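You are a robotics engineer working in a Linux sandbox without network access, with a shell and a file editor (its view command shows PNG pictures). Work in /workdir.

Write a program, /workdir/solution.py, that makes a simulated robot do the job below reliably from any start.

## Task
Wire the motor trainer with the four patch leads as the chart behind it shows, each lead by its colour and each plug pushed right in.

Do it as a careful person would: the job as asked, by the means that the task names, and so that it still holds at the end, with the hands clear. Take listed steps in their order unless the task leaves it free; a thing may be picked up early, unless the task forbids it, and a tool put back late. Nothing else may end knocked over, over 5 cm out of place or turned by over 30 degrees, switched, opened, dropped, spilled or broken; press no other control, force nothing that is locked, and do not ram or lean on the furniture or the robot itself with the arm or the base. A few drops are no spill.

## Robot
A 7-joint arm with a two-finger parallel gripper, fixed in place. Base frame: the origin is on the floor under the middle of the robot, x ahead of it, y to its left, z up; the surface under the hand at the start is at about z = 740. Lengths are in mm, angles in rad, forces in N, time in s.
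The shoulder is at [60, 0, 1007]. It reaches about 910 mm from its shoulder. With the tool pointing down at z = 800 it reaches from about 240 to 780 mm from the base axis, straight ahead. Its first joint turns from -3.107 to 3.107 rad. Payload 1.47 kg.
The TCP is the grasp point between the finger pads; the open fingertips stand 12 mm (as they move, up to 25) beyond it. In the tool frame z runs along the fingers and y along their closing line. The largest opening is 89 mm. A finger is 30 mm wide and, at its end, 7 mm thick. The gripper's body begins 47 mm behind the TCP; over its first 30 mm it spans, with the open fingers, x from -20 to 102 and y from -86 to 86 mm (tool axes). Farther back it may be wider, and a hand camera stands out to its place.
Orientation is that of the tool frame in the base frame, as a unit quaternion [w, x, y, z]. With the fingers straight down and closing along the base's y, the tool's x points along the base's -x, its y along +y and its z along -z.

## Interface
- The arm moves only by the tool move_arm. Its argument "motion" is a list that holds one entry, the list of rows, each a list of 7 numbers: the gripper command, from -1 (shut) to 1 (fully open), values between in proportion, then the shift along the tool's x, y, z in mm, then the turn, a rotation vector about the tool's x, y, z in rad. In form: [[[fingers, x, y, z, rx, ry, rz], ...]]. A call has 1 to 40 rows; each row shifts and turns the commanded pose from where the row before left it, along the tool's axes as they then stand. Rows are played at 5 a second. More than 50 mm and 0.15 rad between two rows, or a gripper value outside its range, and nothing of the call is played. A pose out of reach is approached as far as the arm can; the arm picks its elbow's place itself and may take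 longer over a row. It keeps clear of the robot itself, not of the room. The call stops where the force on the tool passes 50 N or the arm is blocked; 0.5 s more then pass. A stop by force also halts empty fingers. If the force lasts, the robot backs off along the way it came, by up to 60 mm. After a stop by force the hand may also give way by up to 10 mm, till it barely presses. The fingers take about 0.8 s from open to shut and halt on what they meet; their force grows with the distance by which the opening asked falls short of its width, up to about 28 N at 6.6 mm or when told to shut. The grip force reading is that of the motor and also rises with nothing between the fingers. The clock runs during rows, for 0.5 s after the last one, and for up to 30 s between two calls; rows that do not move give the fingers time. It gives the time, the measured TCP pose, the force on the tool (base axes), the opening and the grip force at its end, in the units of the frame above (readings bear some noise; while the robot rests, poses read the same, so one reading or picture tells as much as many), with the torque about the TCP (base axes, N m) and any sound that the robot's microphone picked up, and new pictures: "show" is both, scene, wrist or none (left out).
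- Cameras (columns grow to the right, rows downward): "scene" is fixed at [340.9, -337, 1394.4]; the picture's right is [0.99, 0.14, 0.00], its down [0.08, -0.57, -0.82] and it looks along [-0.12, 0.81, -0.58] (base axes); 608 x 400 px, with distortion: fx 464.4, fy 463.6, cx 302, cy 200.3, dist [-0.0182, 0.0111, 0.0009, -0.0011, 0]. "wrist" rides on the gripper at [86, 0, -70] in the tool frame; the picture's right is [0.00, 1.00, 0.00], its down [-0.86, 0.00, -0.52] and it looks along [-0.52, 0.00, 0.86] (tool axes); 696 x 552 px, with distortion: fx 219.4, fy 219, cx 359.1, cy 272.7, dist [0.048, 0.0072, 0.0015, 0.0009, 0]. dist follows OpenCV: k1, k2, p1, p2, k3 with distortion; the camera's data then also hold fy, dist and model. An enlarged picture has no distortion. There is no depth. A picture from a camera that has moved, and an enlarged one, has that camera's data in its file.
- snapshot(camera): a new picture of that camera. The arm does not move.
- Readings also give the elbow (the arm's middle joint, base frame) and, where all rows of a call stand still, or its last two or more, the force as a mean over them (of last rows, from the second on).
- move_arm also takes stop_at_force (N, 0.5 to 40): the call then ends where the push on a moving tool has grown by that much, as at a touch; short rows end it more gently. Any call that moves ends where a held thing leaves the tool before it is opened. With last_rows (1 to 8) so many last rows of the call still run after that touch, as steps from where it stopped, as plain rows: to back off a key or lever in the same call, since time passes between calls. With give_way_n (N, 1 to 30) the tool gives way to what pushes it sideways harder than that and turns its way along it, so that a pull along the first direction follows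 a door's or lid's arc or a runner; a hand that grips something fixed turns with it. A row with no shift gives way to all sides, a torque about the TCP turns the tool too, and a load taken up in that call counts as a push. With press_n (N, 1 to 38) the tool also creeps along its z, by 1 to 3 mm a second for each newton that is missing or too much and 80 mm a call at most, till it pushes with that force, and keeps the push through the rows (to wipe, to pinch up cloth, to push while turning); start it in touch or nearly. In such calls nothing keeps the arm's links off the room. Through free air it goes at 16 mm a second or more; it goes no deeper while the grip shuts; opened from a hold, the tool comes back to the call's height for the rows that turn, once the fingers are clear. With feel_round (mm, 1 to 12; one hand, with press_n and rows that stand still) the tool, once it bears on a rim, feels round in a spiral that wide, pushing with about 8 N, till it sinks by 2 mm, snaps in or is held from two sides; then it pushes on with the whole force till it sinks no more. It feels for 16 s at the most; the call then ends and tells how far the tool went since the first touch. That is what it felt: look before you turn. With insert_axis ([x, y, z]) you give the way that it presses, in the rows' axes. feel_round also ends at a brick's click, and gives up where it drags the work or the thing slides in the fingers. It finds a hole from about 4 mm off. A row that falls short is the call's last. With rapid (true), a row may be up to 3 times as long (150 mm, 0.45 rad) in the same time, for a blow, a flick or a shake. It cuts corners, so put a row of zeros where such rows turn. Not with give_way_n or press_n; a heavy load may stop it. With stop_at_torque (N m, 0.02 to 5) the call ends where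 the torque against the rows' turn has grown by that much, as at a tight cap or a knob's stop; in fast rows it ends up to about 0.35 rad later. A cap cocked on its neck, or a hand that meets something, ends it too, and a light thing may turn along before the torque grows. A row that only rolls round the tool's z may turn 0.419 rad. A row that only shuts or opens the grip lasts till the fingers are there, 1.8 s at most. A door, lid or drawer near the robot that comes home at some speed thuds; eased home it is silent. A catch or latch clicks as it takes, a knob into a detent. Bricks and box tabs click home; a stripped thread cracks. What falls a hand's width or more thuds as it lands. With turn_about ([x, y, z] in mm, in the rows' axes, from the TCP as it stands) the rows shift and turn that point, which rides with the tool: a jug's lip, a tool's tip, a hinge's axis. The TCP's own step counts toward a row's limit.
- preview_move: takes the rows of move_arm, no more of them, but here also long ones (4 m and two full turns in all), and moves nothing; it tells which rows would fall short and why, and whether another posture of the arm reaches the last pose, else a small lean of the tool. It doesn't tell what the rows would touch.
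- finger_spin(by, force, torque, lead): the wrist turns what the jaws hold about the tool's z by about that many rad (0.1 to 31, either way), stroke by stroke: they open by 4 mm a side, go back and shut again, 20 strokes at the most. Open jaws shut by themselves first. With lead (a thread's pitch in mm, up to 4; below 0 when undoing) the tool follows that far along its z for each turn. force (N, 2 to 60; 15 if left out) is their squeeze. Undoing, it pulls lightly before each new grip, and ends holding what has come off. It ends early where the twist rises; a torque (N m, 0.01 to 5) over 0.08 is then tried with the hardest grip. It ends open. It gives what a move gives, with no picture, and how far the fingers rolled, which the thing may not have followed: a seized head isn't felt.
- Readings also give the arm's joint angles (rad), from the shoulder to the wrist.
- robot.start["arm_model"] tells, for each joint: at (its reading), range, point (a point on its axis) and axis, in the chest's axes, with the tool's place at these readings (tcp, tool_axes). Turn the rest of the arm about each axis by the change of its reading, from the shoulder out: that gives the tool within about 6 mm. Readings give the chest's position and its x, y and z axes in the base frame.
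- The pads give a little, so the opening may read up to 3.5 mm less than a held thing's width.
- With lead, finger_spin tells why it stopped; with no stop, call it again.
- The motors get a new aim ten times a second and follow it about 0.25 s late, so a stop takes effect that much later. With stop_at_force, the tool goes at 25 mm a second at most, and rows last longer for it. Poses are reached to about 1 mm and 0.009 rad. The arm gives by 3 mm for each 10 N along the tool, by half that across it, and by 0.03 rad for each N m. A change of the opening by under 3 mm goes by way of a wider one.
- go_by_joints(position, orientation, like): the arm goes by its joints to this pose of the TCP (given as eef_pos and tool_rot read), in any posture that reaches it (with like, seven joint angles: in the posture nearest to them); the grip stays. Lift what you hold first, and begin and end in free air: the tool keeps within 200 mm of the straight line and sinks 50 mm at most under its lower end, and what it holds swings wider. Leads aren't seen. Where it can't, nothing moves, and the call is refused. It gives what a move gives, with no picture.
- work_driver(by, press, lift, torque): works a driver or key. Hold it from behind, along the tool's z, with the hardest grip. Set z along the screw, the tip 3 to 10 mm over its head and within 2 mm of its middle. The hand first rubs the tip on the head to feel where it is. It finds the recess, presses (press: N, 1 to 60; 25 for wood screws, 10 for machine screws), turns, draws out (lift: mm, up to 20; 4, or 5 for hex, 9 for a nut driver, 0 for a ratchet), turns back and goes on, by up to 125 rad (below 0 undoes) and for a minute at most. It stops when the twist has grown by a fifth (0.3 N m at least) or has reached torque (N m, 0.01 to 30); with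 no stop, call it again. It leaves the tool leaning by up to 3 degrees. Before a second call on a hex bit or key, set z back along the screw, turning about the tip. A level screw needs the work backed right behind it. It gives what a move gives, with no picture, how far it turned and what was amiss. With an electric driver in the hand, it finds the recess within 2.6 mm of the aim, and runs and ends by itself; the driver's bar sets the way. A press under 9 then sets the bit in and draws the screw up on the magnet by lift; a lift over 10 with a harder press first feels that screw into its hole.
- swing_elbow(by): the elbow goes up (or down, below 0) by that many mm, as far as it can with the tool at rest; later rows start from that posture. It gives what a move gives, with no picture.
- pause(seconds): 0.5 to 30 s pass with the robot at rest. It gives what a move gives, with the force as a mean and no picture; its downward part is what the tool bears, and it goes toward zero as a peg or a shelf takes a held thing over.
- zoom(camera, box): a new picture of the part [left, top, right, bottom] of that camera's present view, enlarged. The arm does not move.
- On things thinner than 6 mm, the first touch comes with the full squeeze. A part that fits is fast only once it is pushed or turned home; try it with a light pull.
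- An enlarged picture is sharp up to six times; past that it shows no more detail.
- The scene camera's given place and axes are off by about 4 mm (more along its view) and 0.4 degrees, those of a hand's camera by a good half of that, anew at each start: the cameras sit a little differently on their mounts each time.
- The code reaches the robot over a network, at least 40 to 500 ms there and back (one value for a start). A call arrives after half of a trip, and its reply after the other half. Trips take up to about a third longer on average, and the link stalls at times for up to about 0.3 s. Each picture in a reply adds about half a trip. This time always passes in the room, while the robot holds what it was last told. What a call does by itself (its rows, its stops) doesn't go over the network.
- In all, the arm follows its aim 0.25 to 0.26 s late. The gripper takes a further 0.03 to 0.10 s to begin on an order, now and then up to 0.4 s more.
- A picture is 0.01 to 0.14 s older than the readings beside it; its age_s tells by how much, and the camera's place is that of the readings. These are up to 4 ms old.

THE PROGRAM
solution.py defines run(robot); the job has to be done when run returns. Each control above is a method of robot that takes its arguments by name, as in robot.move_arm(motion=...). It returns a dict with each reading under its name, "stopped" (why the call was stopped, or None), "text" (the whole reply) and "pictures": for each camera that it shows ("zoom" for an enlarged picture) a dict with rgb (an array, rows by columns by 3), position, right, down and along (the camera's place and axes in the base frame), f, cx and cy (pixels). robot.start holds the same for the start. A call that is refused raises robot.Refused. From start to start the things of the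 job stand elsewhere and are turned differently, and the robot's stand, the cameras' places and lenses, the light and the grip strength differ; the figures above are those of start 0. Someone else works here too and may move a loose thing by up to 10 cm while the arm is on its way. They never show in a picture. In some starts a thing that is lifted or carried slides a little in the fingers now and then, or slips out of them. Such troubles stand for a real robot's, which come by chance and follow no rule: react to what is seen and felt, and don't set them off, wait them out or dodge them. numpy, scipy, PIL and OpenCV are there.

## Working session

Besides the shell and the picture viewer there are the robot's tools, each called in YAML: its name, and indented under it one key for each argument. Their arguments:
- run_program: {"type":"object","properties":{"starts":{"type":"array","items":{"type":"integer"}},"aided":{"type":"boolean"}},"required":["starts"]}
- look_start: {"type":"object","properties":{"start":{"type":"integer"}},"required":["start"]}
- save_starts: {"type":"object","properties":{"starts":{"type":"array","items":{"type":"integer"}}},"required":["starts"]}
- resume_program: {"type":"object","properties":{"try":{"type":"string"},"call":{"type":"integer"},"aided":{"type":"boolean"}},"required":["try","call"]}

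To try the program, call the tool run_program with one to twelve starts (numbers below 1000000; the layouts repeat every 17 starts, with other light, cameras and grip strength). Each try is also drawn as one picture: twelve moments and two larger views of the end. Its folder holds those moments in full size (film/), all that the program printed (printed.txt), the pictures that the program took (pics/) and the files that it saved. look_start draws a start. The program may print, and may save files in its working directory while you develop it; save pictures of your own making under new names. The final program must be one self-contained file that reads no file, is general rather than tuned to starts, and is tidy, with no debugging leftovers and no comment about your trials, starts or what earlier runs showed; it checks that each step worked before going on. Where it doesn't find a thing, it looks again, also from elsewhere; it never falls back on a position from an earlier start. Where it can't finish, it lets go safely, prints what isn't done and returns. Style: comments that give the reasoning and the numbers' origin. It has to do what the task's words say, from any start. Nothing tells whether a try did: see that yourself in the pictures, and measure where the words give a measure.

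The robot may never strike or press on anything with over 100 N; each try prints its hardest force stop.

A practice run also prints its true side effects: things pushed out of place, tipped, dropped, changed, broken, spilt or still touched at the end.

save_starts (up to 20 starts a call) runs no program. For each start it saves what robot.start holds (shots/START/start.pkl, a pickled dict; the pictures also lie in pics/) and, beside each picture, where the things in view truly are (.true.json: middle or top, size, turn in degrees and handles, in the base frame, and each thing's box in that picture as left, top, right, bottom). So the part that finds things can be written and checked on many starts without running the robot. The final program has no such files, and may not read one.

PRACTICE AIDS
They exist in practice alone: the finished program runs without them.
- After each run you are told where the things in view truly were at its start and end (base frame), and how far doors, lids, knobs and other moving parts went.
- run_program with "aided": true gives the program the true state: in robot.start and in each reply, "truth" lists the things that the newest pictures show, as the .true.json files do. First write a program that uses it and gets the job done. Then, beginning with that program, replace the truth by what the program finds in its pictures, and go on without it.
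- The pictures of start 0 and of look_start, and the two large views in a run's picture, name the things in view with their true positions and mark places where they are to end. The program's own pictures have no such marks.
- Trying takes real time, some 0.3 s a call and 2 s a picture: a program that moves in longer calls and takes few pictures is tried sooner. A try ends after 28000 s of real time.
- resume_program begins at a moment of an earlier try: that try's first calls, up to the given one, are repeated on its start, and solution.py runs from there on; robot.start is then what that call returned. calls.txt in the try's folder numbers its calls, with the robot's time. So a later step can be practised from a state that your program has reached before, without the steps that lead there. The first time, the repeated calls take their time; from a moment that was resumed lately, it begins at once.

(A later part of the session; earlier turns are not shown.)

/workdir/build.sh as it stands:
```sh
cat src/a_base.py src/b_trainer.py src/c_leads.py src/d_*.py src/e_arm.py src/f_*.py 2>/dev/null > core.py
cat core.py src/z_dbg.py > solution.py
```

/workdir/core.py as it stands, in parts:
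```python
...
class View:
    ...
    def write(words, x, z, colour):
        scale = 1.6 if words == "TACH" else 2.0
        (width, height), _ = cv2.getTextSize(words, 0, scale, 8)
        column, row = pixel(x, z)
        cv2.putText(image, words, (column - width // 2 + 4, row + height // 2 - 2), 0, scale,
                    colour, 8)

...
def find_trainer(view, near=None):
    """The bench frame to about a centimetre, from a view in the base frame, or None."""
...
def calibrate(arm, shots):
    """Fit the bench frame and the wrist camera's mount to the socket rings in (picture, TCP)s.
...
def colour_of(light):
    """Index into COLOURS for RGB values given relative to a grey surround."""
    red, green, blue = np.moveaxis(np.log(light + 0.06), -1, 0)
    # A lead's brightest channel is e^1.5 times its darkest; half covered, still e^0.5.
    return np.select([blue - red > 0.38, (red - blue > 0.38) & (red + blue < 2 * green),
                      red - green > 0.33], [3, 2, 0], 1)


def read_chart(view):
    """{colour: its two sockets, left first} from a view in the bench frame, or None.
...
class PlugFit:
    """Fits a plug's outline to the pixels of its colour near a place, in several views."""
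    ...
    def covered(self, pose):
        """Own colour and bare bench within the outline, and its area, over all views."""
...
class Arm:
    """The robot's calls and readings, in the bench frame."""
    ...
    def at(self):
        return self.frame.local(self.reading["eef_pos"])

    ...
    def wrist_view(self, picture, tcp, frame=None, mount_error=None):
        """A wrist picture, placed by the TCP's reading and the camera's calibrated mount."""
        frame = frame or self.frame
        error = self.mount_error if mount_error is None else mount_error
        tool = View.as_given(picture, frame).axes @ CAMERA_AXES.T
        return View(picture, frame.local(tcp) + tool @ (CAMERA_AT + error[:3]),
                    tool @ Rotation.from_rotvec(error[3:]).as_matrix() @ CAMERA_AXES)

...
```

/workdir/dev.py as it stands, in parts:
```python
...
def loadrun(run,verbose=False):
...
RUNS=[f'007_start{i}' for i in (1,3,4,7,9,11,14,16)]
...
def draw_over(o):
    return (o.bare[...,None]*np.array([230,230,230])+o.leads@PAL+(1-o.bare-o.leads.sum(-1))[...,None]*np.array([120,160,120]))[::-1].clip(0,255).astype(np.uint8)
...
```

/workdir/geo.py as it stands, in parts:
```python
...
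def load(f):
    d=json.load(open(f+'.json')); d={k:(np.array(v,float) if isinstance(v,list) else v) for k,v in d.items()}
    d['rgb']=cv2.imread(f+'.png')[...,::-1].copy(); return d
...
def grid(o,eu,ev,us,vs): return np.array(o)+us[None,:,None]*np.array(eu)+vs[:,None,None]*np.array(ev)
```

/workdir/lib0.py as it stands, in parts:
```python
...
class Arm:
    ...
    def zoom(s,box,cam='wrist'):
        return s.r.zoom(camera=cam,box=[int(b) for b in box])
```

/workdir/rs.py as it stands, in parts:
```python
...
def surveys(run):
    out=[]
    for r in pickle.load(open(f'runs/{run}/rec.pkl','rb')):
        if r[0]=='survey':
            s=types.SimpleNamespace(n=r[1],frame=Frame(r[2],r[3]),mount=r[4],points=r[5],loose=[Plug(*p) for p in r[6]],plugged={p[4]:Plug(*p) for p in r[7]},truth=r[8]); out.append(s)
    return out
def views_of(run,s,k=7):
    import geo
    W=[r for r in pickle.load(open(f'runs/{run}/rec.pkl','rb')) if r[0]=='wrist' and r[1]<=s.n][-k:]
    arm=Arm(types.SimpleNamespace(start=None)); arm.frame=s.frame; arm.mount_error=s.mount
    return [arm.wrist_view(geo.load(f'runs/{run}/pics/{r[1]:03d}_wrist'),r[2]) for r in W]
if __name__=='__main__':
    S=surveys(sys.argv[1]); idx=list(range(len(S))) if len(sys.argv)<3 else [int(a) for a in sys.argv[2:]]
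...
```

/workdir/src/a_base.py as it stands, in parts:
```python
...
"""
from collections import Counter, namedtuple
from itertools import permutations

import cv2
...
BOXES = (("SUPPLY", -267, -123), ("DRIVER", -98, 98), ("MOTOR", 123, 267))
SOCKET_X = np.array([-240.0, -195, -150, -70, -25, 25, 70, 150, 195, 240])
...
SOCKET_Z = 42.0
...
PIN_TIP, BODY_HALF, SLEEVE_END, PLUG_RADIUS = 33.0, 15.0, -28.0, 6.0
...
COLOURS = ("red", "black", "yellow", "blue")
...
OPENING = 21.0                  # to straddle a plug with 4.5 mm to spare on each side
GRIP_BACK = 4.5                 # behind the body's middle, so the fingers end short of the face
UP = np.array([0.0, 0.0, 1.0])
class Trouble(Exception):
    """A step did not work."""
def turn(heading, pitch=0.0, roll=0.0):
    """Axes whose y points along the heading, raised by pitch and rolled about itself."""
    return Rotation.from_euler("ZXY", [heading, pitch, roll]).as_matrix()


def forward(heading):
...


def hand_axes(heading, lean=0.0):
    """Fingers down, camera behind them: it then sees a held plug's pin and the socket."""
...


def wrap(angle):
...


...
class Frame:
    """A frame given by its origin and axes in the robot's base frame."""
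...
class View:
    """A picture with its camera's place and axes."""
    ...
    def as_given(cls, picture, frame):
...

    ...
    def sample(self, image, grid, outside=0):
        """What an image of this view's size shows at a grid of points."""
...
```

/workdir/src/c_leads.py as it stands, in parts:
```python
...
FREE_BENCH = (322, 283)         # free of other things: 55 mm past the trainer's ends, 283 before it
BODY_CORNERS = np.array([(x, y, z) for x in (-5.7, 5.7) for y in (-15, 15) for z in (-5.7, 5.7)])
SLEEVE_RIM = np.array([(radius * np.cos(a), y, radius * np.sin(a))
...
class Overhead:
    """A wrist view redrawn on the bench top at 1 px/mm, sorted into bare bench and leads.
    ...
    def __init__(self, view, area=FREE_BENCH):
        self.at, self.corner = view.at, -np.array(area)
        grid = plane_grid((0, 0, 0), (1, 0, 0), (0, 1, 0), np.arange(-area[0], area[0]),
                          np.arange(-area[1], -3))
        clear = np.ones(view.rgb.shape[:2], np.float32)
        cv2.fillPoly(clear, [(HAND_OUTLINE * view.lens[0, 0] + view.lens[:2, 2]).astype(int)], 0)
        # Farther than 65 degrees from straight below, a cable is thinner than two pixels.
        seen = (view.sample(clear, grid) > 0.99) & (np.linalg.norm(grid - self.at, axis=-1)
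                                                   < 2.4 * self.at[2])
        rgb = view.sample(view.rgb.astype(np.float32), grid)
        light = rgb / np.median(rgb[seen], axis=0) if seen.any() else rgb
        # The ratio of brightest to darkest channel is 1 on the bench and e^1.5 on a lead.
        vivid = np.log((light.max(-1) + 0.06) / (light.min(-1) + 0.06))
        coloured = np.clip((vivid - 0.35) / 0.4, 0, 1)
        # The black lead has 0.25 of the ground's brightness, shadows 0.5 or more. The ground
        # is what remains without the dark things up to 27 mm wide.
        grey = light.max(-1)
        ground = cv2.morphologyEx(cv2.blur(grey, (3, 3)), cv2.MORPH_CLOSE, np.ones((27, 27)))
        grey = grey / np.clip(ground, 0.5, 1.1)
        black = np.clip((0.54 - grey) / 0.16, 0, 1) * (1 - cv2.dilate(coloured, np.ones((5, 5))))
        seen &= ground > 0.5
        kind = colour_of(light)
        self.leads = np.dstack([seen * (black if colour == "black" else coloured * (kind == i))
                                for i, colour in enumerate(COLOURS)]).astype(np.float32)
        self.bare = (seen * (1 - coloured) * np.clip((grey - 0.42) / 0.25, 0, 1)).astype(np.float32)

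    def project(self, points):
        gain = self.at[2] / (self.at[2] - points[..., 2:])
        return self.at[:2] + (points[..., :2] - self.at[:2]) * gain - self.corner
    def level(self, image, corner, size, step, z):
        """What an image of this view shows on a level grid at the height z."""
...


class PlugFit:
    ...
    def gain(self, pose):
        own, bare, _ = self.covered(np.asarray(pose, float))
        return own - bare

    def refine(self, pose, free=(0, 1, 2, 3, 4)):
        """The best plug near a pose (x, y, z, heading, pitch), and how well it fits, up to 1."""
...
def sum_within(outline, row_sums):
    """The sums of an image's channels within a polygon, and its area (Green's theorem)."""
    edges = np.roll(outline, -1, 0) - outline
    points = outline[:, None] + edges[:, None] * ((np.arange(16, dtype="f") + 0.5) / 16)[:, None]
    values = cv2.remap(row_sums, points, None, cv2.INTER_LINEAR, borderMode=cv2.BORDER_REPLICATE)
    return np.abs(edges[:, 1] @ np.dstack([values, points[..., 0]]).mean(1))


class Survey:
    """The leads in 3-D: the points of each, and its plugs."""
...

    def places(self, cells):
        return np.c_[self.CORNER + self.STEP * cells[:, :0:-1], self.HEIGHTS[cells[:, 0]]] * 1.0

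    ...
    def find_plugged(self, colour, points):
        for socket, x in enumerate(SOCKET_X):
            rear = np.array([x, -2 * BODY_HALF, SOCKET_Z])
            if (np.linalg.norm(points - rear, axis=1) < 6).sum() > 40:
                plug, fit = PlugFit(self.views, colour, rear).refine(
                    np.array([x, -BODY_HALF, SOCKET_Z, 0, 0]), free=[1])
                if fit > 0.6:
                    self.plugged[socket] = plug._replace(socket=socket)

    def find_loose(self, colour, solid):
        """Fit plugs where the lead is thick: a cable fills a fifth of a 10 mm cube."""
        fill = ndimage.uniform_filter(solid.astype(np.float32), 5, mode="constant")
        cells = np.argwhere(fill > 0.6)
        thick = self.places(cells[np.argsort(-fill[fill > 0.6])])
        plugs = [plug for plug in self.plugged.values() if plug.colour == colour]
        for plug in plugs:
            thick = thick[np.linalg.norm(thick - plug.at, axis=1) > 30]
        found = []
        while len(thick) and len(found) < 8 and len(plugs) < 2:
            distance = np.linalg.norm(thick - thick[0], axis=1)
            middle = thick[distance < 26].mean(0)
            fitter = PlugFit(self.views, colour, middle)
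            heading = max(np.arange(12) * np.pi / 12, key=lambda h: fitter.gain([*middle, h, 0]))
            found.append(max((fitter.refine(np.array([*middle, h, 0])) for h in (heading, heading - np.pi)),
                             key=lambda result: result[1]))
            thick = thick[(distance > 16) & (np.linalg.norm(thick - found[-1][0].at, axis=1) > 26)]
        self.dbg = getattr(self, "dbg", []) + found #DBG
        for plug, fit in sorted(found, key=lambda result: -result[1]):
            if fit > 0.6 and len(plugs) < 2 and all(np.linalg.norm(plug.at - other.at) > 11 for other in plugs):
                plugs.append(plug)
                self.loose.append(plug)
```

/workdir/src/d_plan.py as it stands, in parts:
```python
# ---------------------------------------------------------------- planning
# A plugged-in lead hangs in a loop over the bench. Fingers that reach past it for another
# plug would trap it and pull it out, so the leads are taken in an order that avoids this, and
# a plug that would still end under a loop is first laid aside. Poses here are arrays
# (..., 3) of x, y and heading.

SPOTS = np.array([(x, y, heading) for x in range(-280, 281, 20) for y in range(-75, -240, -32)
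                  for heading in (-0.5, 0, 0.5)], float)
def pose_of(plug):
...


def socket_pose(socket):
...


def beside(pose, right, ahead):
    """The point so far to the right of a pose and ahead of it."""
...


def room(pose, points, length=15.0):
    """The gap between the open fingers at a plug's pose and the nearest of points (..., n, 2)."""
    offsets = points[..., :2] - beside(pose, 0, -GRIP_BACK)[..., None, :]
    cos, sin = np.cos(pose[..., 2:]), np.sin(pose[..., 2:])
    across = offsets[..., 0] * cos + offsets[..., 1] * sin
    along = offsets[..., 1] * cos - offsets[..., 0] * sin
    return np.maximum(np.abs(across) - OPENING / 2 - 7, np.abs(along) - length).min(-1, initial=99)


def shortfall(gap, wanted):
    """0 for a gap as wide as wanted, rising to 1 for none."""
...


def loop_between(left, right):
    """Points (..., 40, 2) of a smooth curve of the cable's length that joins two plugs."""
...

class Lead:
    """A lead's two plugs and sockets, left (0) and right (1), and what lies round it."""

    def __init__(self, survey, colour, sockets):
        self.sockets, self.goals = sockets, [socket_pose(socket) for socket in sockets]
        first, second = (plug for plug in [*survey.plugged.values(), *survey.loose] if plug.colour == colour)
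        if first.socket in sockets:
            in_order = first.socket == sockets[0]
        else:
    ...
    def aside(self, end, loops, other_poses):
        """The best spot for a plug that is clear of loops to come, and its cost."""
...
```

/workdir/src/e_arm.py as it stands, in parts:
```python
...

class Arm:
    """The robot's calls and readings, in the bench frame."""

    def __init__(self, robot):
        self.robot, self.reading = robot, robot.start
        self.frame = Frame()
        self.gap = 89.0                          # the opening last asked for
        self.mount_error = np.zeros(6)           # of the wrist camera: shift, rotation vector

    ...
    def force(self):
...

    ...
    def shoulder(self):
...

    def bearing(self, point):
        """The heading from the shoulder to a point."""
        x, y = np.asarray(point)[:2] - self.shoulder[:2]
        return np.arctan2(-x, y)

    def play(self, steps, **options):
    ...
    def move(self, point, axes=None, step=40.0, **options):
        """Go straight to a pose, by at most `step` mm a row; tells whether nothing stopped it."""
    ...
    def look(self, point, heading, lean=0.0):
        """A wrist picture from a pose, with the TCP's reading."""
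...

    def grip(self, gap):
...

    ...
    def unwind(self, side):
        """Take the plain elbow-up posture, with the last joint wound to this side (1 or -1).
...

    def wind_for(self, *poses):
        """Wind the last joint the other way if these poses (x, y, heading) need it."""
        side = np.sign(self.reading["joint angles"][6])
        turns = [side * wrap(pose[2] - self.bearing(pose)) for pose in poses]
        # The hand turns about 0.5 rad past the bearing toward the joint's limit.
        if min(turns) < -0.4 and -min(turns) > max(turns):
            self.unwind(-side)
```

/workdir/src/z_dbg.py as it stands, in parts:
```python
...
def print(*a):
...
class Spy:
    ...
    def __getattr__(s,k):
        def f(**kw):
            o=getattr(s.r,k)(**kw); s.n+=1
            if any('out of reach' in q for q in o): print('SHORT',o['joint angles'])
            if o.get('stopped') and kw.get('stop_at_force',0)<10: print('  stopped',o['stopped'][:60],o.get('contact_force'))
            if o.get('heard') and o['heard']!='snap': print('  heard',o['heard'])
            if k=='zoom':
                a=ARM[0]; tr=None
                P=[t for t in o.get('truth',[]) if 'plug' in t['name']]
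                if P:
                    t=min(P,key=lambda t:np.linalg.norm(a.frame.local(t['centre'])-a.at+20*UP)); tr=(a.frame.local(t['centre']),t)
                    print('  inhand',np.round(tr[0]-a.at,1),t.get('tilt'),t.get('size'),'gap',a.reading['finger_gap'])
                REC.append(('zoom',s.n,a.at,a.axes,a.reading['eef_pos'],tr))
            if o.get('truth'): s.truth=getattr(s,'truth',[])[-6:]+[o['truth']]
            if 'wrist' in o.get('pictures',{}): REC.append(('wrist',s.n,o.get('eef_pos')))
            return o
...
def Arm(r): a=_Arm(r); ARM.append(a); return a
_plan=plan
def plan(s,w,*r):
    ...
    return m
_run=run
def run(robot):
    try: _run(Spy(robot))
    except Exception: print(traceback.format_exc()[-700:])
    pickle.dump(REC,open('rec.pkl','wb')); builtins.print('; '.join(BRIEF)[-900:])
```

View /workdir/tmp/m.png

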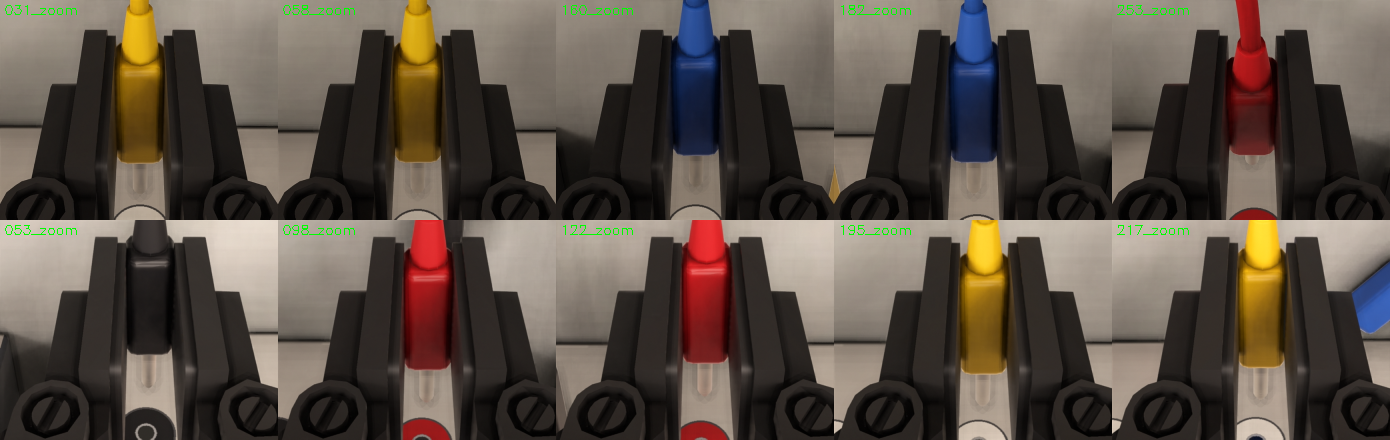

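```bash
cd /workdir && python - <<'E'
s=open('src/c_leads.py').read()
s=s.replace('''                          np.arange(-area[1], -3))
''','''                          np.arange(-area[1], 40))
''')
s=s.replace('''        rgb = view.sample(view.rgb.astype(np.float32), grid)
        light = rgb /''','''        # The faces are plain up to 29 mm, under the rings, but for the seam at their foot.
        on_face = self.at + (grid - self.at) * (self.at[1] / np.minimum(self.at[1] - grid[..., 1:2], -1))
        seen &= (grid[..., 1] < -3) | ((np.abs(on_face[..., 2] - 17) < 12) & np.any(
            [(left + 4 < on_face[..., 0]) & (on_face[..., 0] < right - 4) for _, left, right in BOXES], 0))
        rgb = view.sample(view.rgb.astype(np.float32), grid)
        light = rgb /''')
s=s.replace('''        self.bare = (seen * (1 - coloured) * np.clip((grey - 0.42) / 0.25, 0, 1)).astype(np.float32)
''','''        self.bare = (seen * (1 - coloured) * np.clip((grey - 0.42) / 0.25, 0, 1)).astype(np.float32)
        # Where leads cross, colour bleeds into black, so brightness tells which is in front.
        self.front = np.select([~seen, grey < 0.45, coloured > 0.9], [-1, COLOURS.index("black"), kind], -1)
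''')
s=s.replace('''            if (np.linalg.norm(points - rear, axis=1) < 6).sum() > 40:''','''            if (np.linalg.norm(points - rear, axis=1) < 7).sum() > 30:''')
s=s.rstrip('\n')+'''

    def crossings(self, upper, lower):
        """How many pixels of one lead interrupt another, which shows on both sides of them."""
        angles = np.arange(18) * np.pi / 18
        reaches = np.round(np.r_[7 * np.exp(1j * angles), 13 * np.exp(1j * angles)])
        down, right = reaches.real.astype(int), reaches.imag.astype(int)
        count = 0
        for view in self.views:
            rows, columns = (index[:, None] + 13 for index in np.nonzero(view.front == COLOURS.index(upper)))
            below = np.pad(view.leads[..., COLOURS.index(lower)] > 0.9, 13)
            count += (below[rows + down, columns + right] & below[rows - down, columns - right]).any(1).sum()
        return count


class Held:
    """Where a plug is in the fingers, from an enlarged wrist picture in the hand's frame.

    That frame has the TCP as its origin, y ahead and z up. The pads fix the plug sideways, but
    it can slide and tilt between them. The camera looks along the slit between the pads and
    gives two sight lines: to the body's front edge, and to where the sleeve is 6.5 mm thick.
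    """

    FRONT_EDGE, NECK = np.array([14.8, 5.6]), np.array([-23.0, 0.0])

    def __init__(self, view, colour):
        angles = np.radians(np.arange(30, 66, 0.05))                    # down from the camera
        self.camera = view.at[1:]
        rays = np.c_[np.zeros(len(angles)), np.cos(angles), -np.sin(angles)]
        depths = (view.at[2] + 20) / np.sin(angles)                     # to the plug's usual axis
        slit = (view.at * (0, 1, 1) + depths[:, None] * rays)[:, None] + np.outer(np.arange(-45, 46) / 10, (1, 0, 0))
        light = view.sample(view.rgb, slit) / np.percentile(view.rgb, 80, axis=(0, 1))
        own = (light.min(-1) < 0.55) & (colour_of(light) == COLOURS.index(colour))
        self.dbg = (view.sample(view.rgb, slit), own) #DBG
        widths = ndimage.median_filter(own.sum(1) / 10, 9)
        runs, count = ndimage.label(ndimage.binary_closing(widths > 6.5, np.ones(25)))
        if not count:
            raise Trouble("no plug shows in the fingers")
        self.sights = angles[runs == 1 + np.bincount(runs)[1:].argmax()][[0, -1]]

    def pose(self, known, value):
        """(tip ahead, tip up, pitch), given one more measure: the `height` of the body's
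        middle, or the `reach` of the pin's tip."""
        def misses(guess):
            cos, sin = np.cos(guess[2]), np.sin(guess[2])
            marks = np.array([self.FRONT_EDGE, self.NECK, (0, 0)]) - (PIN_TIP, 0)
            marks = guess[:2] + marks @ [[cos, sin], [-sin, cos]]
            ahead, up = (marks[:2] - self.camera).T
            return [*(125 * (np.arctan2(-up, ahead) - self.sights)),
                    (marks[2, 1] if known == "height" else guess[0]) - value]

        return least_squares(misses, [PIN_TIP + GRIP_BACK, -20, 0], x_scale=[1, 1, 0.03]).x


'''
open('src/c_leads.py','w').write(s)
s=open('rs.py').read()
a=s.index('def views_of'); b=s.index("if __name__")
s=s[:a]+'''import glob,geo
def recs(run,kind):
    R=[r for r in pickle.load(open(f'runs/{run}/rec.pkl','rb')) if r[0]==kind]
    F=sorted(glob.glob(f'runs/{run}/pics/*_{kind}.png'),key=lambda f:int(os.path.basename(f).split('_')[0]))
    return list(zip(R,[f[:-4] for f in F[len(F)-len(R):]]))
def arm_of(s):
    arm=Arm(types.SimpleNamespace(start=None)); arm.frame=s.frame; arm.mount_error=s.mount; return arm
def views_of(run,s,k=7):
    return [arm_of(s).wrist_view(geo.load(f),r[2]) for r,f in [q for q in recs(run,'wrist') if q[0][1]<=s.n][-k:]]
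'''+s[b:]
open('rs.py','w').write(s)
E
sed -i 's/^GRIP_BACK = 4.5/GRIP_BACK = 6.0/' src/a_base.py; sh build.sh
cat > tmp/t5.py <<'E'
import sys; sys.path.insert(0,'.')
from rs import *
ims=[]
for run in sys.argv[1:]:
    S=surveys(run); arm=arm_of(S[0])
    for r,f in recs(run,'zoom'):
        if r[5] is None: continue
        v=arm.wrist_view(geo.load(f),r[4]); H=r[3]@hand_axes(0).T
        v=View(v.picture,(v.at-r[2])@H,H.T@v.axes); c=r[5][1]['name'].split()[0]
        tr=(r[5][0]-r[2])@H
        h=Held(v,c); p=h.pose('height',tr[2]); print(c,np.round(tr,1),r[5][1]['tilt'],np.round([p[0]-30.5*np.cos(p[2])-tr[1],np.degrees(p[2])],1),np.degrees(h.sights).round(1))
        ims+=[h.dbg[0],np.dstack([h.dbg[1]]*3).astype(np.uint8)*255]
cv2.imwrite('tmp/m.png',cv2.resize(np.hstack(ims)[...,::-1],None,fx=.6,fy=.4,interpolation=cv2.INTER_AREA))
E
python tmp/t5.py 009_start1 009_start9
cat > tmp/t6.py <<'E'
import sys; sys.path.insert(0,'.')
from rs import *
from itertools import combinations
def cr(s): return ' '.join(f'{a[:3]}/{b[:3]} {s.crossings(a,b)}:{s.crossings(b,a)}' for a,b in combinations(COLOURS,2) if s.crossings(a,b)+s.crossings(b,a)>0)
for run,idx in (('009_start1',(0,3,5,6,8,11,13)),('009_start9',(0,2,5,9,10,12))):
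    S=surveys(run)
    for i in idx:
        s=Survey([Overhead(v) for v in views_of(run,S[i])]); print(i,len(s.loose),' '.join(f'{k}{p.colour[:3]}{p.at[1]+15:.1f}' for k,p in sorted(s.plugged.items())),'|',cr(s))
for r in RUNS:
    arm,shots,T,ok=loadrun(r); print(r,cr(Survey([Overhead(arm.wrist_view(*q)) for q in shots[1:7]])))
E
python tmp/t6.py
```

```text
yellow [ -0.5   6.3 -18.7] 90 [-1.1 -0.4] [38.9 53. ]
yellow [ -0.3   6.9 -19.9] 90 [-0.6 -0.4] [39.1 53. ]
blue [  0.4   6.3 -21.5] 90 [-0.5 -0.7] [39.6 53.5]
blue [  0.1   5.6 -18.8] 90 [-0.7 -0.7] [39.1 53.2]
red [  0.2   5.7 -17.9] 71 [ -0.7 -15. ] [39.7 50.6]
black [ -0.1   5.1 -23.4] 90 [-14.7  25.9] [41.6 65.4]
red [  0.1   6.3 -18.9] 90 [-0.9  2.4] [40.1 55. ]
red [ -0.3   4.9 -20.6] 90 [ 0.7 -0.6] [40.7 55. ]
yellow [ -0.4   7.5 -19.2] 90 [0.1 0.2] [39.7 53.9]
yellow [ -0.2   7.1 -21.1] 90 [ 0.6 -0.6] [40.3 54.3]
0 8  | red/bla 12:181 red/blu 0:57 bla/yel 40:0 bla/blu 267:0
3 6 5yel-2.4 8yel-2.1 | red/bla 13:187 red/blu 0:70 bla/yel 83:0 bla/blu 187:0 yel/blu 0:78
5 6 5yel-3.3 8yel-2.0 | red/bla 9:160 red/blu 7:72 bla/yel 72:0 bla/blu 127:0 yel/blu 0:82
6 6 5yel-2.5 8yel-2.2 | red/bla 25:322 red/blu 103:172 bla/yel 85:0 bla/blu 142:0 yel/blu 0:75
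8 4 5yel0.1 6blu-0.2 7blu1.2 8yel-2.6 | red/bla 0:175 red/blu 164:154 bla/yel 22:0 bla/blu 34:0 yel/blu 0:186
11 4 5yel-2.6 6blu-2.3 7blu-0.3 8yel-2.3 | red/bla 24:272 red/blu 160:176 bla/yel 74:0 bla/blu 16:0 yel/blu 0:175
13 4 5yel-0.2 6blu0.0 7blu0.0 8yel-0.2 | red/bla 16:386 red/yel 4:0 red/blu 178:246 bla/yel 16:0 bla/blu 33:0 yel/blu 0:151
0 8  | red/bla 0:40 red/blu 9:86 bla/yel 41:0 bla/blu 93:0
2 8  | red/bla 0:114 red/blu 2:46 bla/yel 17:0 bla/blu 63:0
5 6 1red-2.5 3red-0.0 | red/bla 64:88 red/blu 51:126 bla/yel 23:0 bla/blu 57:32
9 4 1red-2.4 3red-0.1 8yel-0.1 | red/bla 66:80 red/blu 48:116 bla/yel 10:0 bla/blu 43:64
10 4 1red-2.5 3red-0.2 5yel-0.4 8yel-0.1 | red/bla 69:62 red/blu 49:114 bla/blu 55:60 yel/blu 206:0
12 4 1red-2.7 3red-0.2 5yel-0.2 8yel-0.1 | red/bla 68:26 red/blu 66:134 bla/blu 110:73 yel/blu 130:0
007_start1 red/bla 17:370 red/blu 0:65 bla/yel 34:0 bla/blu 103:0
007_start3 red/bla 0:340 bla/yel 20:0 bla/blu 321:0 yel/blu 4:0
007_start4 red/bla 0:178 bla/yel 31:0 bla/blu 102:0
007_start7 red/bla 0:177 red/blu 40:75 bla/yel 18:0 bla/blu 38:0 yel/blu 57:0
007_start9 red/bla 0:16 red/blu 3:50 bla/yel 2:0 bla/blu 21:0
007_start11 red/bla 9:93 bla/yel 4:0 bla/blu 32:0 yel/blu 0:25
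007_start14 red/bla 7:125 bla/yel 3:0 bla/blu 21:0 yel/blu 1:32
007_start16 red/bla 43:114 bla/yel 48:0 bla/blu 199:0
```

```bash
cd /workdir && cat > tmp/t7.py <<'E'
import sys; sys.path.insert(0,'.')
from rs import *
run='009_start1';S=surveys(run); vs=[Overhead(v) for v in views_of(run,S[3])]
for x in (25,195):
    f=PlugFit(vs,'yellow',np.array([x,-30,42.])); print(len(f.patches),[(y,tuple(f.covered(np.array([x,y,42,0,0.])).astype(int).tolist())) for y in range(-20,-11)])
cv2.imwrite('tmp/m.png',np.vstack([np.hstack([draw_over(v)[:150] for v in vs[i:i+2]]) for i in (0,2,4)])[...,::-1])
E
python tmp/t7.py
```

```text
6 [(-20, (4046, 670, 6659)), (-19, (4027, 492, 6662)), (-18, (3960, 517, 6666)), (-17, (3868, 405, 6669)), (-16, (3827, 458, 6673)), (-15, (3679, 316, 6676)), (-14, (3650, 336, 6680)), (-13, (3445, 280, 6683)), (-12, (3418, 262, 6687))]
4 [(-20, (2677, 418, 4264)), (-19, (2685, 294, 4266)), (-18, (2638, 347, 4268)), (-17, (2571, 115, 4271)), (-16, (2572, 322, 4273)), (-15, (2454, 62, 4275)), (-14, (2454, 265, 4278)), (-13, (2289, 35, 4280)), (-12, (2301, 238, 4282))]
```

View /workdir/tmp/m.png

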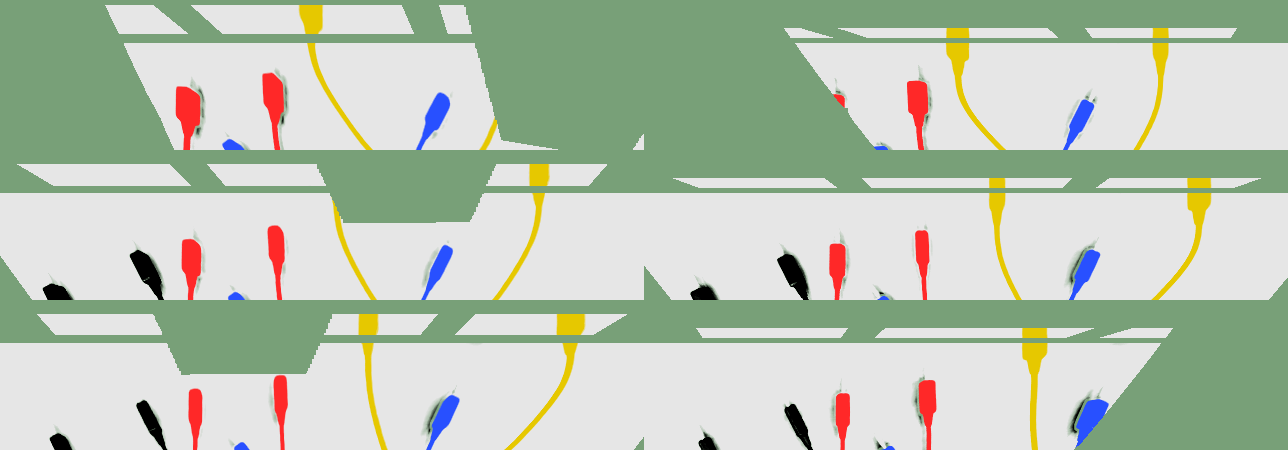

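```bash
cd /workdir && python - <<'E'
s=open('src/c_leads.py').read()
s=s.replace('''((np.arange(16, dtype="f") + 0.5) / 16)''','''((np.arange(80, dtype="f") + 0.5) / 80)''')
s=s.replace('''        self.front = np.select([~seen, grey < 0.45, coloured > 0.9], [-1, COLOURS.index("black"), kind], -1)
''','''        dark = (grey < 0.42) & (cv2.dilate(black * (grey < 0.35), np.ones((13, 13))) > 0.9) & (vivid < 0.7)
        self.front = np.select([~seen, dark, (coloured > 0.9) & (grey > 0.5)], [-1, COLOURS.index("black"), kind], -1)
''')
s=s.replace("        return own - bare\n","        return own - 1.5 * bare\n")
s=s.replace("np.array([14.8, 5.6]), np.array([-23.0, 0.0])","np.array([14.5, 5.6]), np.array([-23.2, 0.0])")
open('src/c_leads.py','w').write(s)

s=open('src/d_plan.py').read()
a=s.index('class Lead:')
s=s[:a]+'''def hand_heading(arm, pose, side):
    """The heading nearest to a plug's that the hand can take there, wound to this side."""
    # The last joint ends 0.4 rad past the bearing when wound to the right; to the left,
    # where the robot's body keeps the elbow from helping, it ends at the bearing.
    turns = np.arange(-0.4 if side < 0 else 0, 3, 0.01) * side
    headings = arm.bearing(pose) + turns
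    # The hand's body comes lower than the boxes' tops: 20 mm ahead, 102 behind, 80 aside.
    extent = np.maximum(20 * np.cos(headings), -102 * np.cos(headings)) + 80 * np.abs(np.sin(headings))
    overlap = np.maximum(extent + 4 + beside(pose, 0, -GRIP_BACK)[1], 0)
    return wrap(headings[(np.abs(wrap(headings - pose[2])) + overlap).argmin()])


class Lead:
    """A lead's two plugs and sockets, left (0) and right (1), and what lies round it."""

    def __init__(self, arm, survey, colour, sockets):
        self.colour, self.sockets = colour, sockets
        first, second = survey.plugs(colour)
        if first.socket in sockets:
            in_order = first.socket == sockets[0]
        else:
            in_order = np.cross(second.at - first.at, forward(first.heading) + forward(second.heading))[2] > 0
        self.plugs = [first, second] if in_order else [second, first]
        self.poses = [pose_of(plug) for plug in self.plugs]
        self.goals = [socket_pose(socket) for socket in sockets]
        self.free_ends = [end for end in (0, 1) if self.plugs[end].socket != sockets[end]]
        self.loop = loop_between(*self.goals)
        self.points = survey.points[colour]
        self.others = np.concatenate([survey.points[other] for other in COLOURS if other != colour])
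        # A spot needs room for the fingers, and for the pin and the sleeve to lie flat.
        self.spot_costs = (1 + 3 * shortfall(room(SPOTS, self.others, 38), 8)
                           + shortfall(room(SPOTS, self.others[self.others[:, 2] > 18], 60), 8)
                           + 0.3 * np.abs(SPOTS[:, 2]) + 9 * ~arm.reaches(SPOTS)
                           + 9 * (SPOTS[:, 2] - arm.bearing(SPOTS) > 0.4))

    @staticmethod
    def strain(end, pose, partner):
        return strain(partner, pose) if end else strain(pose, partner)

    def costs_of_spots(self, end):
        """A cable follows when it is pulled, but buckles when its plug is moved backward."""
        return self.spot_costs + np.maximum(self.poses[end][1] - 20 - SPOTS[:, 1], 0) / 40

    def spot_near(self, end, pose):
        costs = (self.spot_costs + self.strain(end, SPOTS, self.poses[1 - end])
                 + np.linalg.norm(SPOTS[:, :2] - pose[:2], axis=1) / 80)
        return SPOTS[costs.argmin()]

    def next_move(self, grip_costs):
        """(end, spot) to begin the cheapest way in: straight to the socket, with no spot, or,
        where the cable is too short for that, by way of one or two spots on the bench."""
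        if len(self.free_ends) == 1:
            return self.free_ends[0], None
        options = []
        for end in (0, 1):
            partner, partner_goal = self.poses[1 - end], self.goals[1 - end]
            options.append((grip_costs[end] + self.strain(end, self.goals[end], partner), end, None))
            second_spot = (self.strain(end, SPOTS[:, None], SPOTS) + self.costs_of_spots(1 - end)
                           + self.strain(end, self.goals[end], SPOTS)).min(1)
            costs = (self.costs_of_spots(end) + self.strain(end, SPOTS, partner)
                     + np.minimum(self.strain(end, SPOTS, partner_goal), second_spot))
            options.append((grip_costs[end] + costs.min(), end, SPOTS[costs.argmin()]))
        return min(options, key=lambda option: option[0])[1:]


def cost_of_order(survey, early, late):
    """How much harder the job gets, in moves, if one lead is plugged in before another."""
    # Lifting a lead drags along one that lies on it. A crossing shows as 40 pixels or more.
    cost = 2.5 * np.clip((survey.crossings(late.colour, early.colour)
                          - survey.crossings(early.colour, late.colour)) / 40, 0, 1)
    for end in early.free_ends:
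        cost += 2 * shortfall(room(early.poses[end], late.points), 3)
    left, right = SOCKET_X[early.sockets]
    for end in late.free_ends:
        x, y, _ = pose = late.poses[end]
        # A loop is easy to push aside where it hangs high and slack, 75 to 125 mm out.
        cost += shortfall(room(pose, early.loop) + 5, 15) * (1 if -125 < y < -75 else 1.5)
        within = left < x < right and y > early.loop[:, 1].min()
        # A plug that is lifted out of a loop hooks it, and the farther it goes, the tighter.
        cost += within * max(0, left - late.goals[end][0], late.goals[end][0] - right) / 45
    return cost


def plan(survey, leads, begun, failures):
    """The next move as (lead, end, spot). The lead that is begun is finished first."""
    def grip_costs(lead):
        return [2 * shortfall(room(pose, lead.others), 3) + failures.near(plug)
                for pose, plug in zip(lead.poses, lead.plugs)]

    before = {pair: cost_of_order(survey, *pair) for pair in permutations(leads, 2)}
    lead = min(permutations(leads), key=lambda order: (
        2 * sum(map(failures.near, order[0].plugs)) - 5 * (order[0].colour == begun)
        + sum(before[pair] for pair in combinations(order, 2))))[0]
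    return lead, *lead.next_move(grip_costs(lead))


class Failures(list):
    """The plugs, as they lay, whose move did not work."""

    def near(self, plug):
        return sum(old.colour == plug.colour and np.linalg.norm(old.at - plug.at) < 20 for old in self)


'''
s=s.replace('''# A plugged-in lead hangs in a loop over the bench. Fingers that reach past it for another
# plug would trap it and pull it out, so the leads are taken in an order that avoids this, and
# a plug that would still end under a loop is first laid aside. Poses here are arrays
# (..., 3) of x, y and heading.''','''# The leads lie across each other, and a plugged-in one hangs in a loop over the rest. They are
# taken one by one, in the order that tangles least. Poses are arrays (..., 3): x, y, heading.''')
s=s.replace('''def room(pose, points, length=15.0):''','''def room(pose, points, length=15.0, opening=OPENING):''').replace("np.abs(across) - OPENING / 2 - 7","np.abs(across) - opening / 2 - 7")
open('src/d_plan.py','w').write(s)

s=open('src/c_leads.py').read()
s=s.replace('''    def places(self, cells):''','''    def plugs(self, colour):
        return [plug for plug in [*self.plugged.values(), *self.loose] if plug.colour == colour]

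    def places(self, cells):''').replace("        plugs = [plug for plug in self.plugged.values() if plug.colour == colour]\n","        plugs = self.plugs(colour)\n")
open('src/c_leads.py','w').write(s)
s=open('src/a_base.py').read()
s=s.replace("from collections import Counter, namedtuple\nfrom itertools import permutations\n","from collections import namedtuple\nfrom itertools import combinations, permutations\n")
open('src/a_base.py','w').write(s)

s=open('src/e_arm.py').read()
s=s[:s.index('    def wind_for')]+'\n'
s=s.replace('''        x, y = np.asarray(point)[:2] - self.shoulder[:2]
        return np.arctan2(-x, y)
''','''        offset = np.asarray(point)[..., :2] - self.shoulder[:2]
        return np.arctan2(-offset[..., 0], offset[..., 1])

    def reaches(self, point):
        return np.linalg.norm(np.asarray(point)[..., :2] - self.shoulder[:2], axis=-1) < REACH
''')
s=s.replace("class Arm:","REACH = 690.0                   # from the shoulder, fingers down: 720 by the robot's data\n\n\nclass Arm:")
open('src/e_arm.py','w').write(s)
E
cat > src/f_job.py <<'E'
# ---------------------------------------------------------------- handling a plug

# TCP heights. The shut fingertips stand 25 mm beyond the TCP.
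GRIP_Z = 26.5                   # tips 1.5 mm over the bench
CARRY_Z = 88.0                  # tips and a held plug pass over the plugged-in leads
HOVER_Z = 118.0                 # a plug under the fingers shows in front of their tips
LOOK_Z = 190.0                  # tips pass over the motor, which stands 135 mm high
GENTLE = 6.0                    # N: well over the noise, under the 9 N that pull a plug out
SHUT = 2.0                      # an opening too narrow for a cable


def grip_point(pose, z):
    return np.array([*beside(pose, 0, -GRIP_BACK), z])


def look_again(arm, plug, heading):
    """The plug as it lies now, seen from just above it: someone may have moved it."""
    view = arm.wrist_view(*arm.look(grip_point(pose_of(plug), HOVER_Z), heading))
    seen, fit = PlugFit([Overhead(view, WHOLE_BENCH)], plug.colour, plug.at).refine(
        np.array([*plug.at, plug.heading, plug.pitch]), free=(0, 1, 3))
    print('  again', np.round(seen.at - plug.at, 1), round(fit, 2)) #DBG
    if fit < 0.35 or np.linalg.norm(seen.at - plug.at) > 8:
        raise Trouble("the plug is no longer where it was")
    return seen if np.linalg.norm(seen.at - plug.at) > 2.5 and fit > 0.7 else plug


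def reach_down(arm, pose, top, z, opening, others):
    """Bring the open fingers to a pose, round a thing `top` mm high, and trap no cable.

    They go down shut, at the nearest place where no cable hangs, and then move over the
    thing and open. That eases hanging cables aside with the fingers' outsides.
    """
    offsets = np.stack(np.meshgrid(np.arange(-48, 49, 3), np.arange(-48, 49, 3)), -1).reshape(-1, 2)
    places = np.c_[beside(pose, *offsets.T), np.full(len(offsets), pose[2])]
    costs = (np.linalg.norm(offsets, axis=1) / 30 + 4 * shortfall(room(places, others[others[:, 2] > 11], opening=SHUT), 5)
             + 9 * (places[:, 1] > max(pose[1], -45 - 80 * abs(np.sin(pose[2])))))
    place, axes = places[costs.argmin()], hand_axes(pose[2])
    print('  down', offsets[costs.argmin()], round(costs.min(), 1), 'room', round(room(pose, others), 1), 'z', round(z, 1), 'open', round(opening)) #DBG
    over = GRIP_Z + top + 1
    arm.move(grip_point(place, CARRY_Z), axes)
    if not (arm.move(grip_point(place, over), axes, stop_at_force=GENTLE)
            and arm.move(grip_point(pose, over), axes, stop_at_force=GENTLE)):
        raise Trouble("the fingers met something on their way")
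    arm.grip(opening)
    arm.move(grip_point(pose, z), axes, step=3, stop_at_force=GENTLE)
    if arm.at[2] > z + 5:
        raise Trouble("something lies under the fingertips")


def pick(arm, plug, heading, others):
    """Lift a plug; returns how far its middle is below the TCP."""
    if plug.socket is None:
        plug = look_again(arm, plug, heading)
    pose = np.array([*plug.at[:2], heading])
    # A plug that lies askew to the hand needs a wider opening, and the pads then turn it.
    opening = OPENING + 38 * abs(np.sin(plug.heading - heading))
    height = PLUG_RADIUS if plug.at[2] < 7 else plug.at[2]
    # The fingertips stay over a cable that lies on the bench beside the plug.
    z = GRIP_Z + max(height - 7, 4 * (room(pose, others, opening=opening) < 1))
    reach_down(arm, pose, height + PLUG_RADIUS + 20 * abs(np.sin(plug.pitch)), z, opening, others)
    # The body is 12 mm across its flats and 16 across its corners.
    gap = arm.grip(0)
    print('  gap', gap, 'z', round(arm.at[2], 1)) #DBG
    if not 10 < gap < 17:
        raise Trouble("the fingers did not close on the plug")
    return arm.at[2] - height


def carry(arm, point, heading, lean=0.0):
    if not arm.move(point, hand_axes(heading, lean), stop_at_force=GENTLE):
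        raise Trouble("the lead is caught")
    if arm.reading["finger_gap"] < 10:
        raise Trouble("the plug slipped out")


def lower(arm, drop):
    """Lower a held plug until it lies on the bench, or on whatever is under it."""
    arm.move((*arm.at[:2], max(drop + PLUG_RADIUS + 0.5, GRIP_Z)), stop_at_force=GENTLE / 2)


def let_go(arm):
    arm.grip(max(arm.gap, OPENING))
    arm.move((*arm.at[:2], HOVER_Z), step=20)
    arm.gap = SHUT


def look_in_hand(arm, colour):
    wrist = arm.robot.start["pictures"]["wrist"]
    column, row = round(wrist["cx"]), round(wrist["cy"])
    picture = arm.robot.zoom(camera="wrist", box=[column - 98, row - 35, column + 98, row + 120])
    view = arm.wrist_view(picture["pictures"]["zoom"], arm.reading["eef_pos"])
    hand = arm.axes @ hand_axes(0).T
    return Held(View(view.picture, (view.at - arm.at) @ hand, hand.T @ view.axes), colour)


def plug_in(arm, colour, socket, drop):
    """Push the held plug into a socket until it clicks home."""
    hole = np.array([SOCKET_X[socket], 0, SOCKET_Z])
    carry(arm, (hole[0], -58, CARRY_Z), 0)
    carry(arm, hole + (0, -58, drop), 0)
    measure = ("height", -drop)
    for attempt in range(3):
        *tip, pitch = look_in_hand(arm, colour).pose(*measure)
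        print('  held', np.round(tip, 1), round(pitch, 2), measure) #DBG
        if not (-0.5 < pitch < 0.25 and 28 < tip[0] < 54):
            raise Trouble("the plug has slid too far in the fingers")
        # The hand leans so that the pin is level.
        lean = -pitch * (abs(pitch) > 0.04)
        axes, tip = hand_axes(0, lean), turn(0, lean) @ (0, *tip)
        carry(arm, hole - tip - (0, 8, 0), 0, lean)
        carry_ok = arm.move(hole - tip + (0, 24, 0), axes, step=2, stop_at_force=18)
        depth = arm.at[1] + tip[1]
        print('  push', np.round(arm.at + tip - hole, 1), np.round(arm.force), arm.reading.get("heard")) #DBG
        if depth > 12:
            arm.move(arm.at + (0, 0.1 * arm.force[1], 0))
            return
        measure = ("reach", (tip @ turn(0, lean))[1] - depth)
        carry(arm, arm.at - (0, 18, 0), 0, lean)
    raise Trouble("the pin did not find the hole")


def move_plug(arm, lead, end, spot):
    """Take a lead's plug to a spot on the bench or, with no spot, into its socket."""
    plug, pose = lead.plugs[end], lead.poses[end]
    heading = hand_heading(arm, pose, -1)
    other_way = abs(wrap(heading - plug.heading)) > 0.55
    if other_way:
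        heading = hand_heading(arm, pose, 1)
        spot = lead.spot_near(end, lead.goals[end] if spot is None else spot)
        spot = np.array([*spot[:2], hand_heading(arm, spot, 1)])
        arm.unwind(1)
    try:
        drop = pick(arm, plug, heading, lead.others)
        try:
            carry(arm, (*arm.at[:2], CARRY_Z), heading)
            if spot is None:
                plug_in(arm, lead.colour, lead.sockets[end], drop)
            else:
                carry(arm, grip_point(spot, CARRY_Z), spot[2])
                lower(arm, drop)
        except Trouble:
            if arm.reading["finger_gap"] > SHUT:
                spot = lead.spot_near(end, (arm.at[:2] + pose[:2]) / 2)
                if arm.move((*arm.at[:2], CARRY_Z), stop_at_force=GENTLE):
                    arm.move(grip_point(spot, CARRY_Z), hand_axes(hand_heading(arm, spot, 1 if other_way else -1)), stop_at_force=GENTLE)
                lower(arm, drop)
            raise
    finally:
        let_go(arm)
        if other_way:
            arm.unwind(-1)


# ---------------------------------------------------------------- the job

# Three staggered rows, so that cables of any direction are seen from different sides.
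LOOK_POINTS = np.array([(-230, -190), (-200, -5), (-80, -115), (0, -5), (80, -115), (200, -5), (230, -190)], float)


def look_round(arm, shift=(0, 0)):
    shots = []
    for point in (LOOK_POINTS if arm.at[0] < 0 else LOOK_POINTS[::-1]) + shift:
        while not arm.reaches(point):
            point[0] -= 10 * np.sign(point[0] - arm.shoulder[0])
            point[1] -= 5
        # Square to the face, as far as the last joint allows.
        shots.append(arm.look((*point, LOOK_Z), min(0, arm.bearing(point) + 0.2)))
    return shots


def get_ready(arm):
    scene = View.as_given(arm.robot.start["pictures"]["scene"], Frame())
    arm.frame = find_trainer(scene)
    arm.gap = SHUT
    arm.unwind(-1)
    chart = arm.look((0, -10, 330), 0, 0.95)
    shots = [arm.look((0, -185, LOOK_Z), 0), arm.look((90, -70, 125), -0.5, 0.4),
             arm.look((-130, -70, 125), 0, 0.4), arm.look((-190, -70, 125), -0.6)]
    round_shots = look_round(arm)
    arm.frame = find_trainer(View.as_given(shots[2][0], Frame()), arm.frame) or arm.frame
    if not calibrate(arm, shots + round_shots):
        raise Trouble("no calibration")
    return read_chart(arm.wrist_view(*chart)), round_shots


def run(robot):
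    arm = Arm(robot)
    wiring, shots = get_ready(arm)
    failures, begun = Failures(), None
    for _ in range(16):
        survey = Survey([Overhead(arm.wrist_view(*shot)) for shot in shots])
        leads = [Lead(arm, survey, colour, wiring[colour]) for colour in COLOURS if len(survey.plugs(colour)) == 2]
        leads = [lead for lead in leads if lead.free_ends]
        if not leads:
            break
        lead, end, spot = plan(survey, leads, begun, failures)
        begun = lead.colour
        try:
            move_plug(arm, lead, end, spot)
        except Trouble as trouble:
            print(f"{lead.colour} lead: {trouble}")
            failures.append(lead.plugs[end])
        shots = look_round(arm)
E
sed -i 's/^BODY_CORNERS = np/WHOLE_BENCH = (400, 330)\nBODY_CORNERS = np/' src/c_leads.py
python - <<'E'
s=open('/workdir/src/z_dbg.py').read()
a=s.index('_plan=plan'); b=s.index('_run=run')
s=s[:a]+'''_Survey=Survey
def Survey(*r):
    s=_Survey(*r); a=ARM[0]; a.last=len(s.plugged)
    REC.append(('survey',a.robot.n,a.frame.origin,a.frame.heading,a.mount_error,s.points,[tuple(p) for p in s.loose],[tuple(p) for p in s.plugged.values()],getattr(a.robot,'truth',None)))
    print(' survey',sum(r[0]=='survey' for r in REC)-1,':',len(s.loose),'in',' '.join(f'{k}{p.colour[:3]}{p.at[1]+15:.1f}' for k,p in sorted(s.plugged.items())),'|',' '.join(f'{p.colour[:3]}{f:.2f}' for p,f in getattr(s,'dbg',[])))
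    if len(s.loose)+len(s.plugged)!=8: BRIEF.append(f'SEEN {len(s.loose)}+{len(s.plugged)}')
    return s
_move_plug=move_plug
def move_plug(arm,lead,end,spot,*r):
    p=lead.plugs[end]; print(' MOVE',p.colour,np.round(p.at),round(p.heading,2),round(p.pitch,2),'->',lead.sockets[end] if spot is None else spot); BRIEF.append(p.colour[:3]+(f'{lead.sockets[end]}' if spot is None else '-p'))
    return _move_plug(arm,lead,end,spot,*r)
'''+s[b:]
s=s.replace("builtins.print('; '.join(BRIEF)[-900:])","builtins.print('; '.join(BRIEF)[-900:],'END',getattr(ARM[0],'last',0))")
s=s.replace("t.get('tilt'),t.get('size'),","t.get('tilt'),")
open('/workdir/src/z_dbg.py','w').write(s)
E
sh build.sh; python tmp/t6.py
```

```text
0 8  | red/bla 12:96 red/blu 0:53
3 6 5yel-0.8 8yel-0.7 | red/bla 9:94 red/blu 0:70 yel/blu 0:76
5 6 5yel-0.4 8yel-1.2 | red/bla 7:63 red/blu 5:71 bla/blu 6:0 yel/blu 0:78
6 6 5yel-1.1 8yel-0.9 | red/bla 23:109 red/blu 98:167 bla/yel 3:0 yel/blu 0:74
8 4 5yel-0.6 6blu0.5 7blu1.6 8yel-0.6 | red/bla 0:87 red/blu 164:154 yel/blu 0:184
11 4 5yel-0.7 6blu0.3 7blu0.6 8yel-0.3 | red/bla 20:122 red/blu 158:174 yel/blu 0:175
13 4 5yel-0.8 6blu0.3 7blu0.4 8yel-0.4 | red/bla 13:111 red/yel 4:0 red/blu 174:244 yel/blu 0:150
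0 8  | red/blu 8:85
2 8  | red/blu 0:46
5 6 1red0.2 3red0.0 | red/bla 63:2 red/blu 50:125 bla/blu 19:31
9 5 1red0.5 3red-0.5 8yel-0.1 | red/bla 66:2 red/blu 47:116 bla/blu 6:62
10 4 1red-0.0 3red-0.1 5yel-0.5 8yel-0.9 | red/bla 68:3 red/blu 49:114 bla/blu 7:59 yel/blu 206:0
12 4 1red0.2 3red0.2 5yel-1.2 8yel-0.4 | red/bla 67:4 red/blu 64:134 bla/blu 4:71 yel/blu 130:0
007_start1 red/bla 14:126 red/blu 0:64
007_start3 red/bla 0:18 bla/blu 7:0 yel/blu 4:0
007_start4 red/bla 0:66
007_start7 red/bla 0:6 red/blu 40:75 yel/blu 56:0
007_start9 red/blu 3:50
007_start11 red/bla 5:58 yel/blu 0:25
007_start14 red/bla 4:36 bla/blu 5:0 yel/blu 1:32
007_start16 red/bla 42:9 bla/blu 5:0
```

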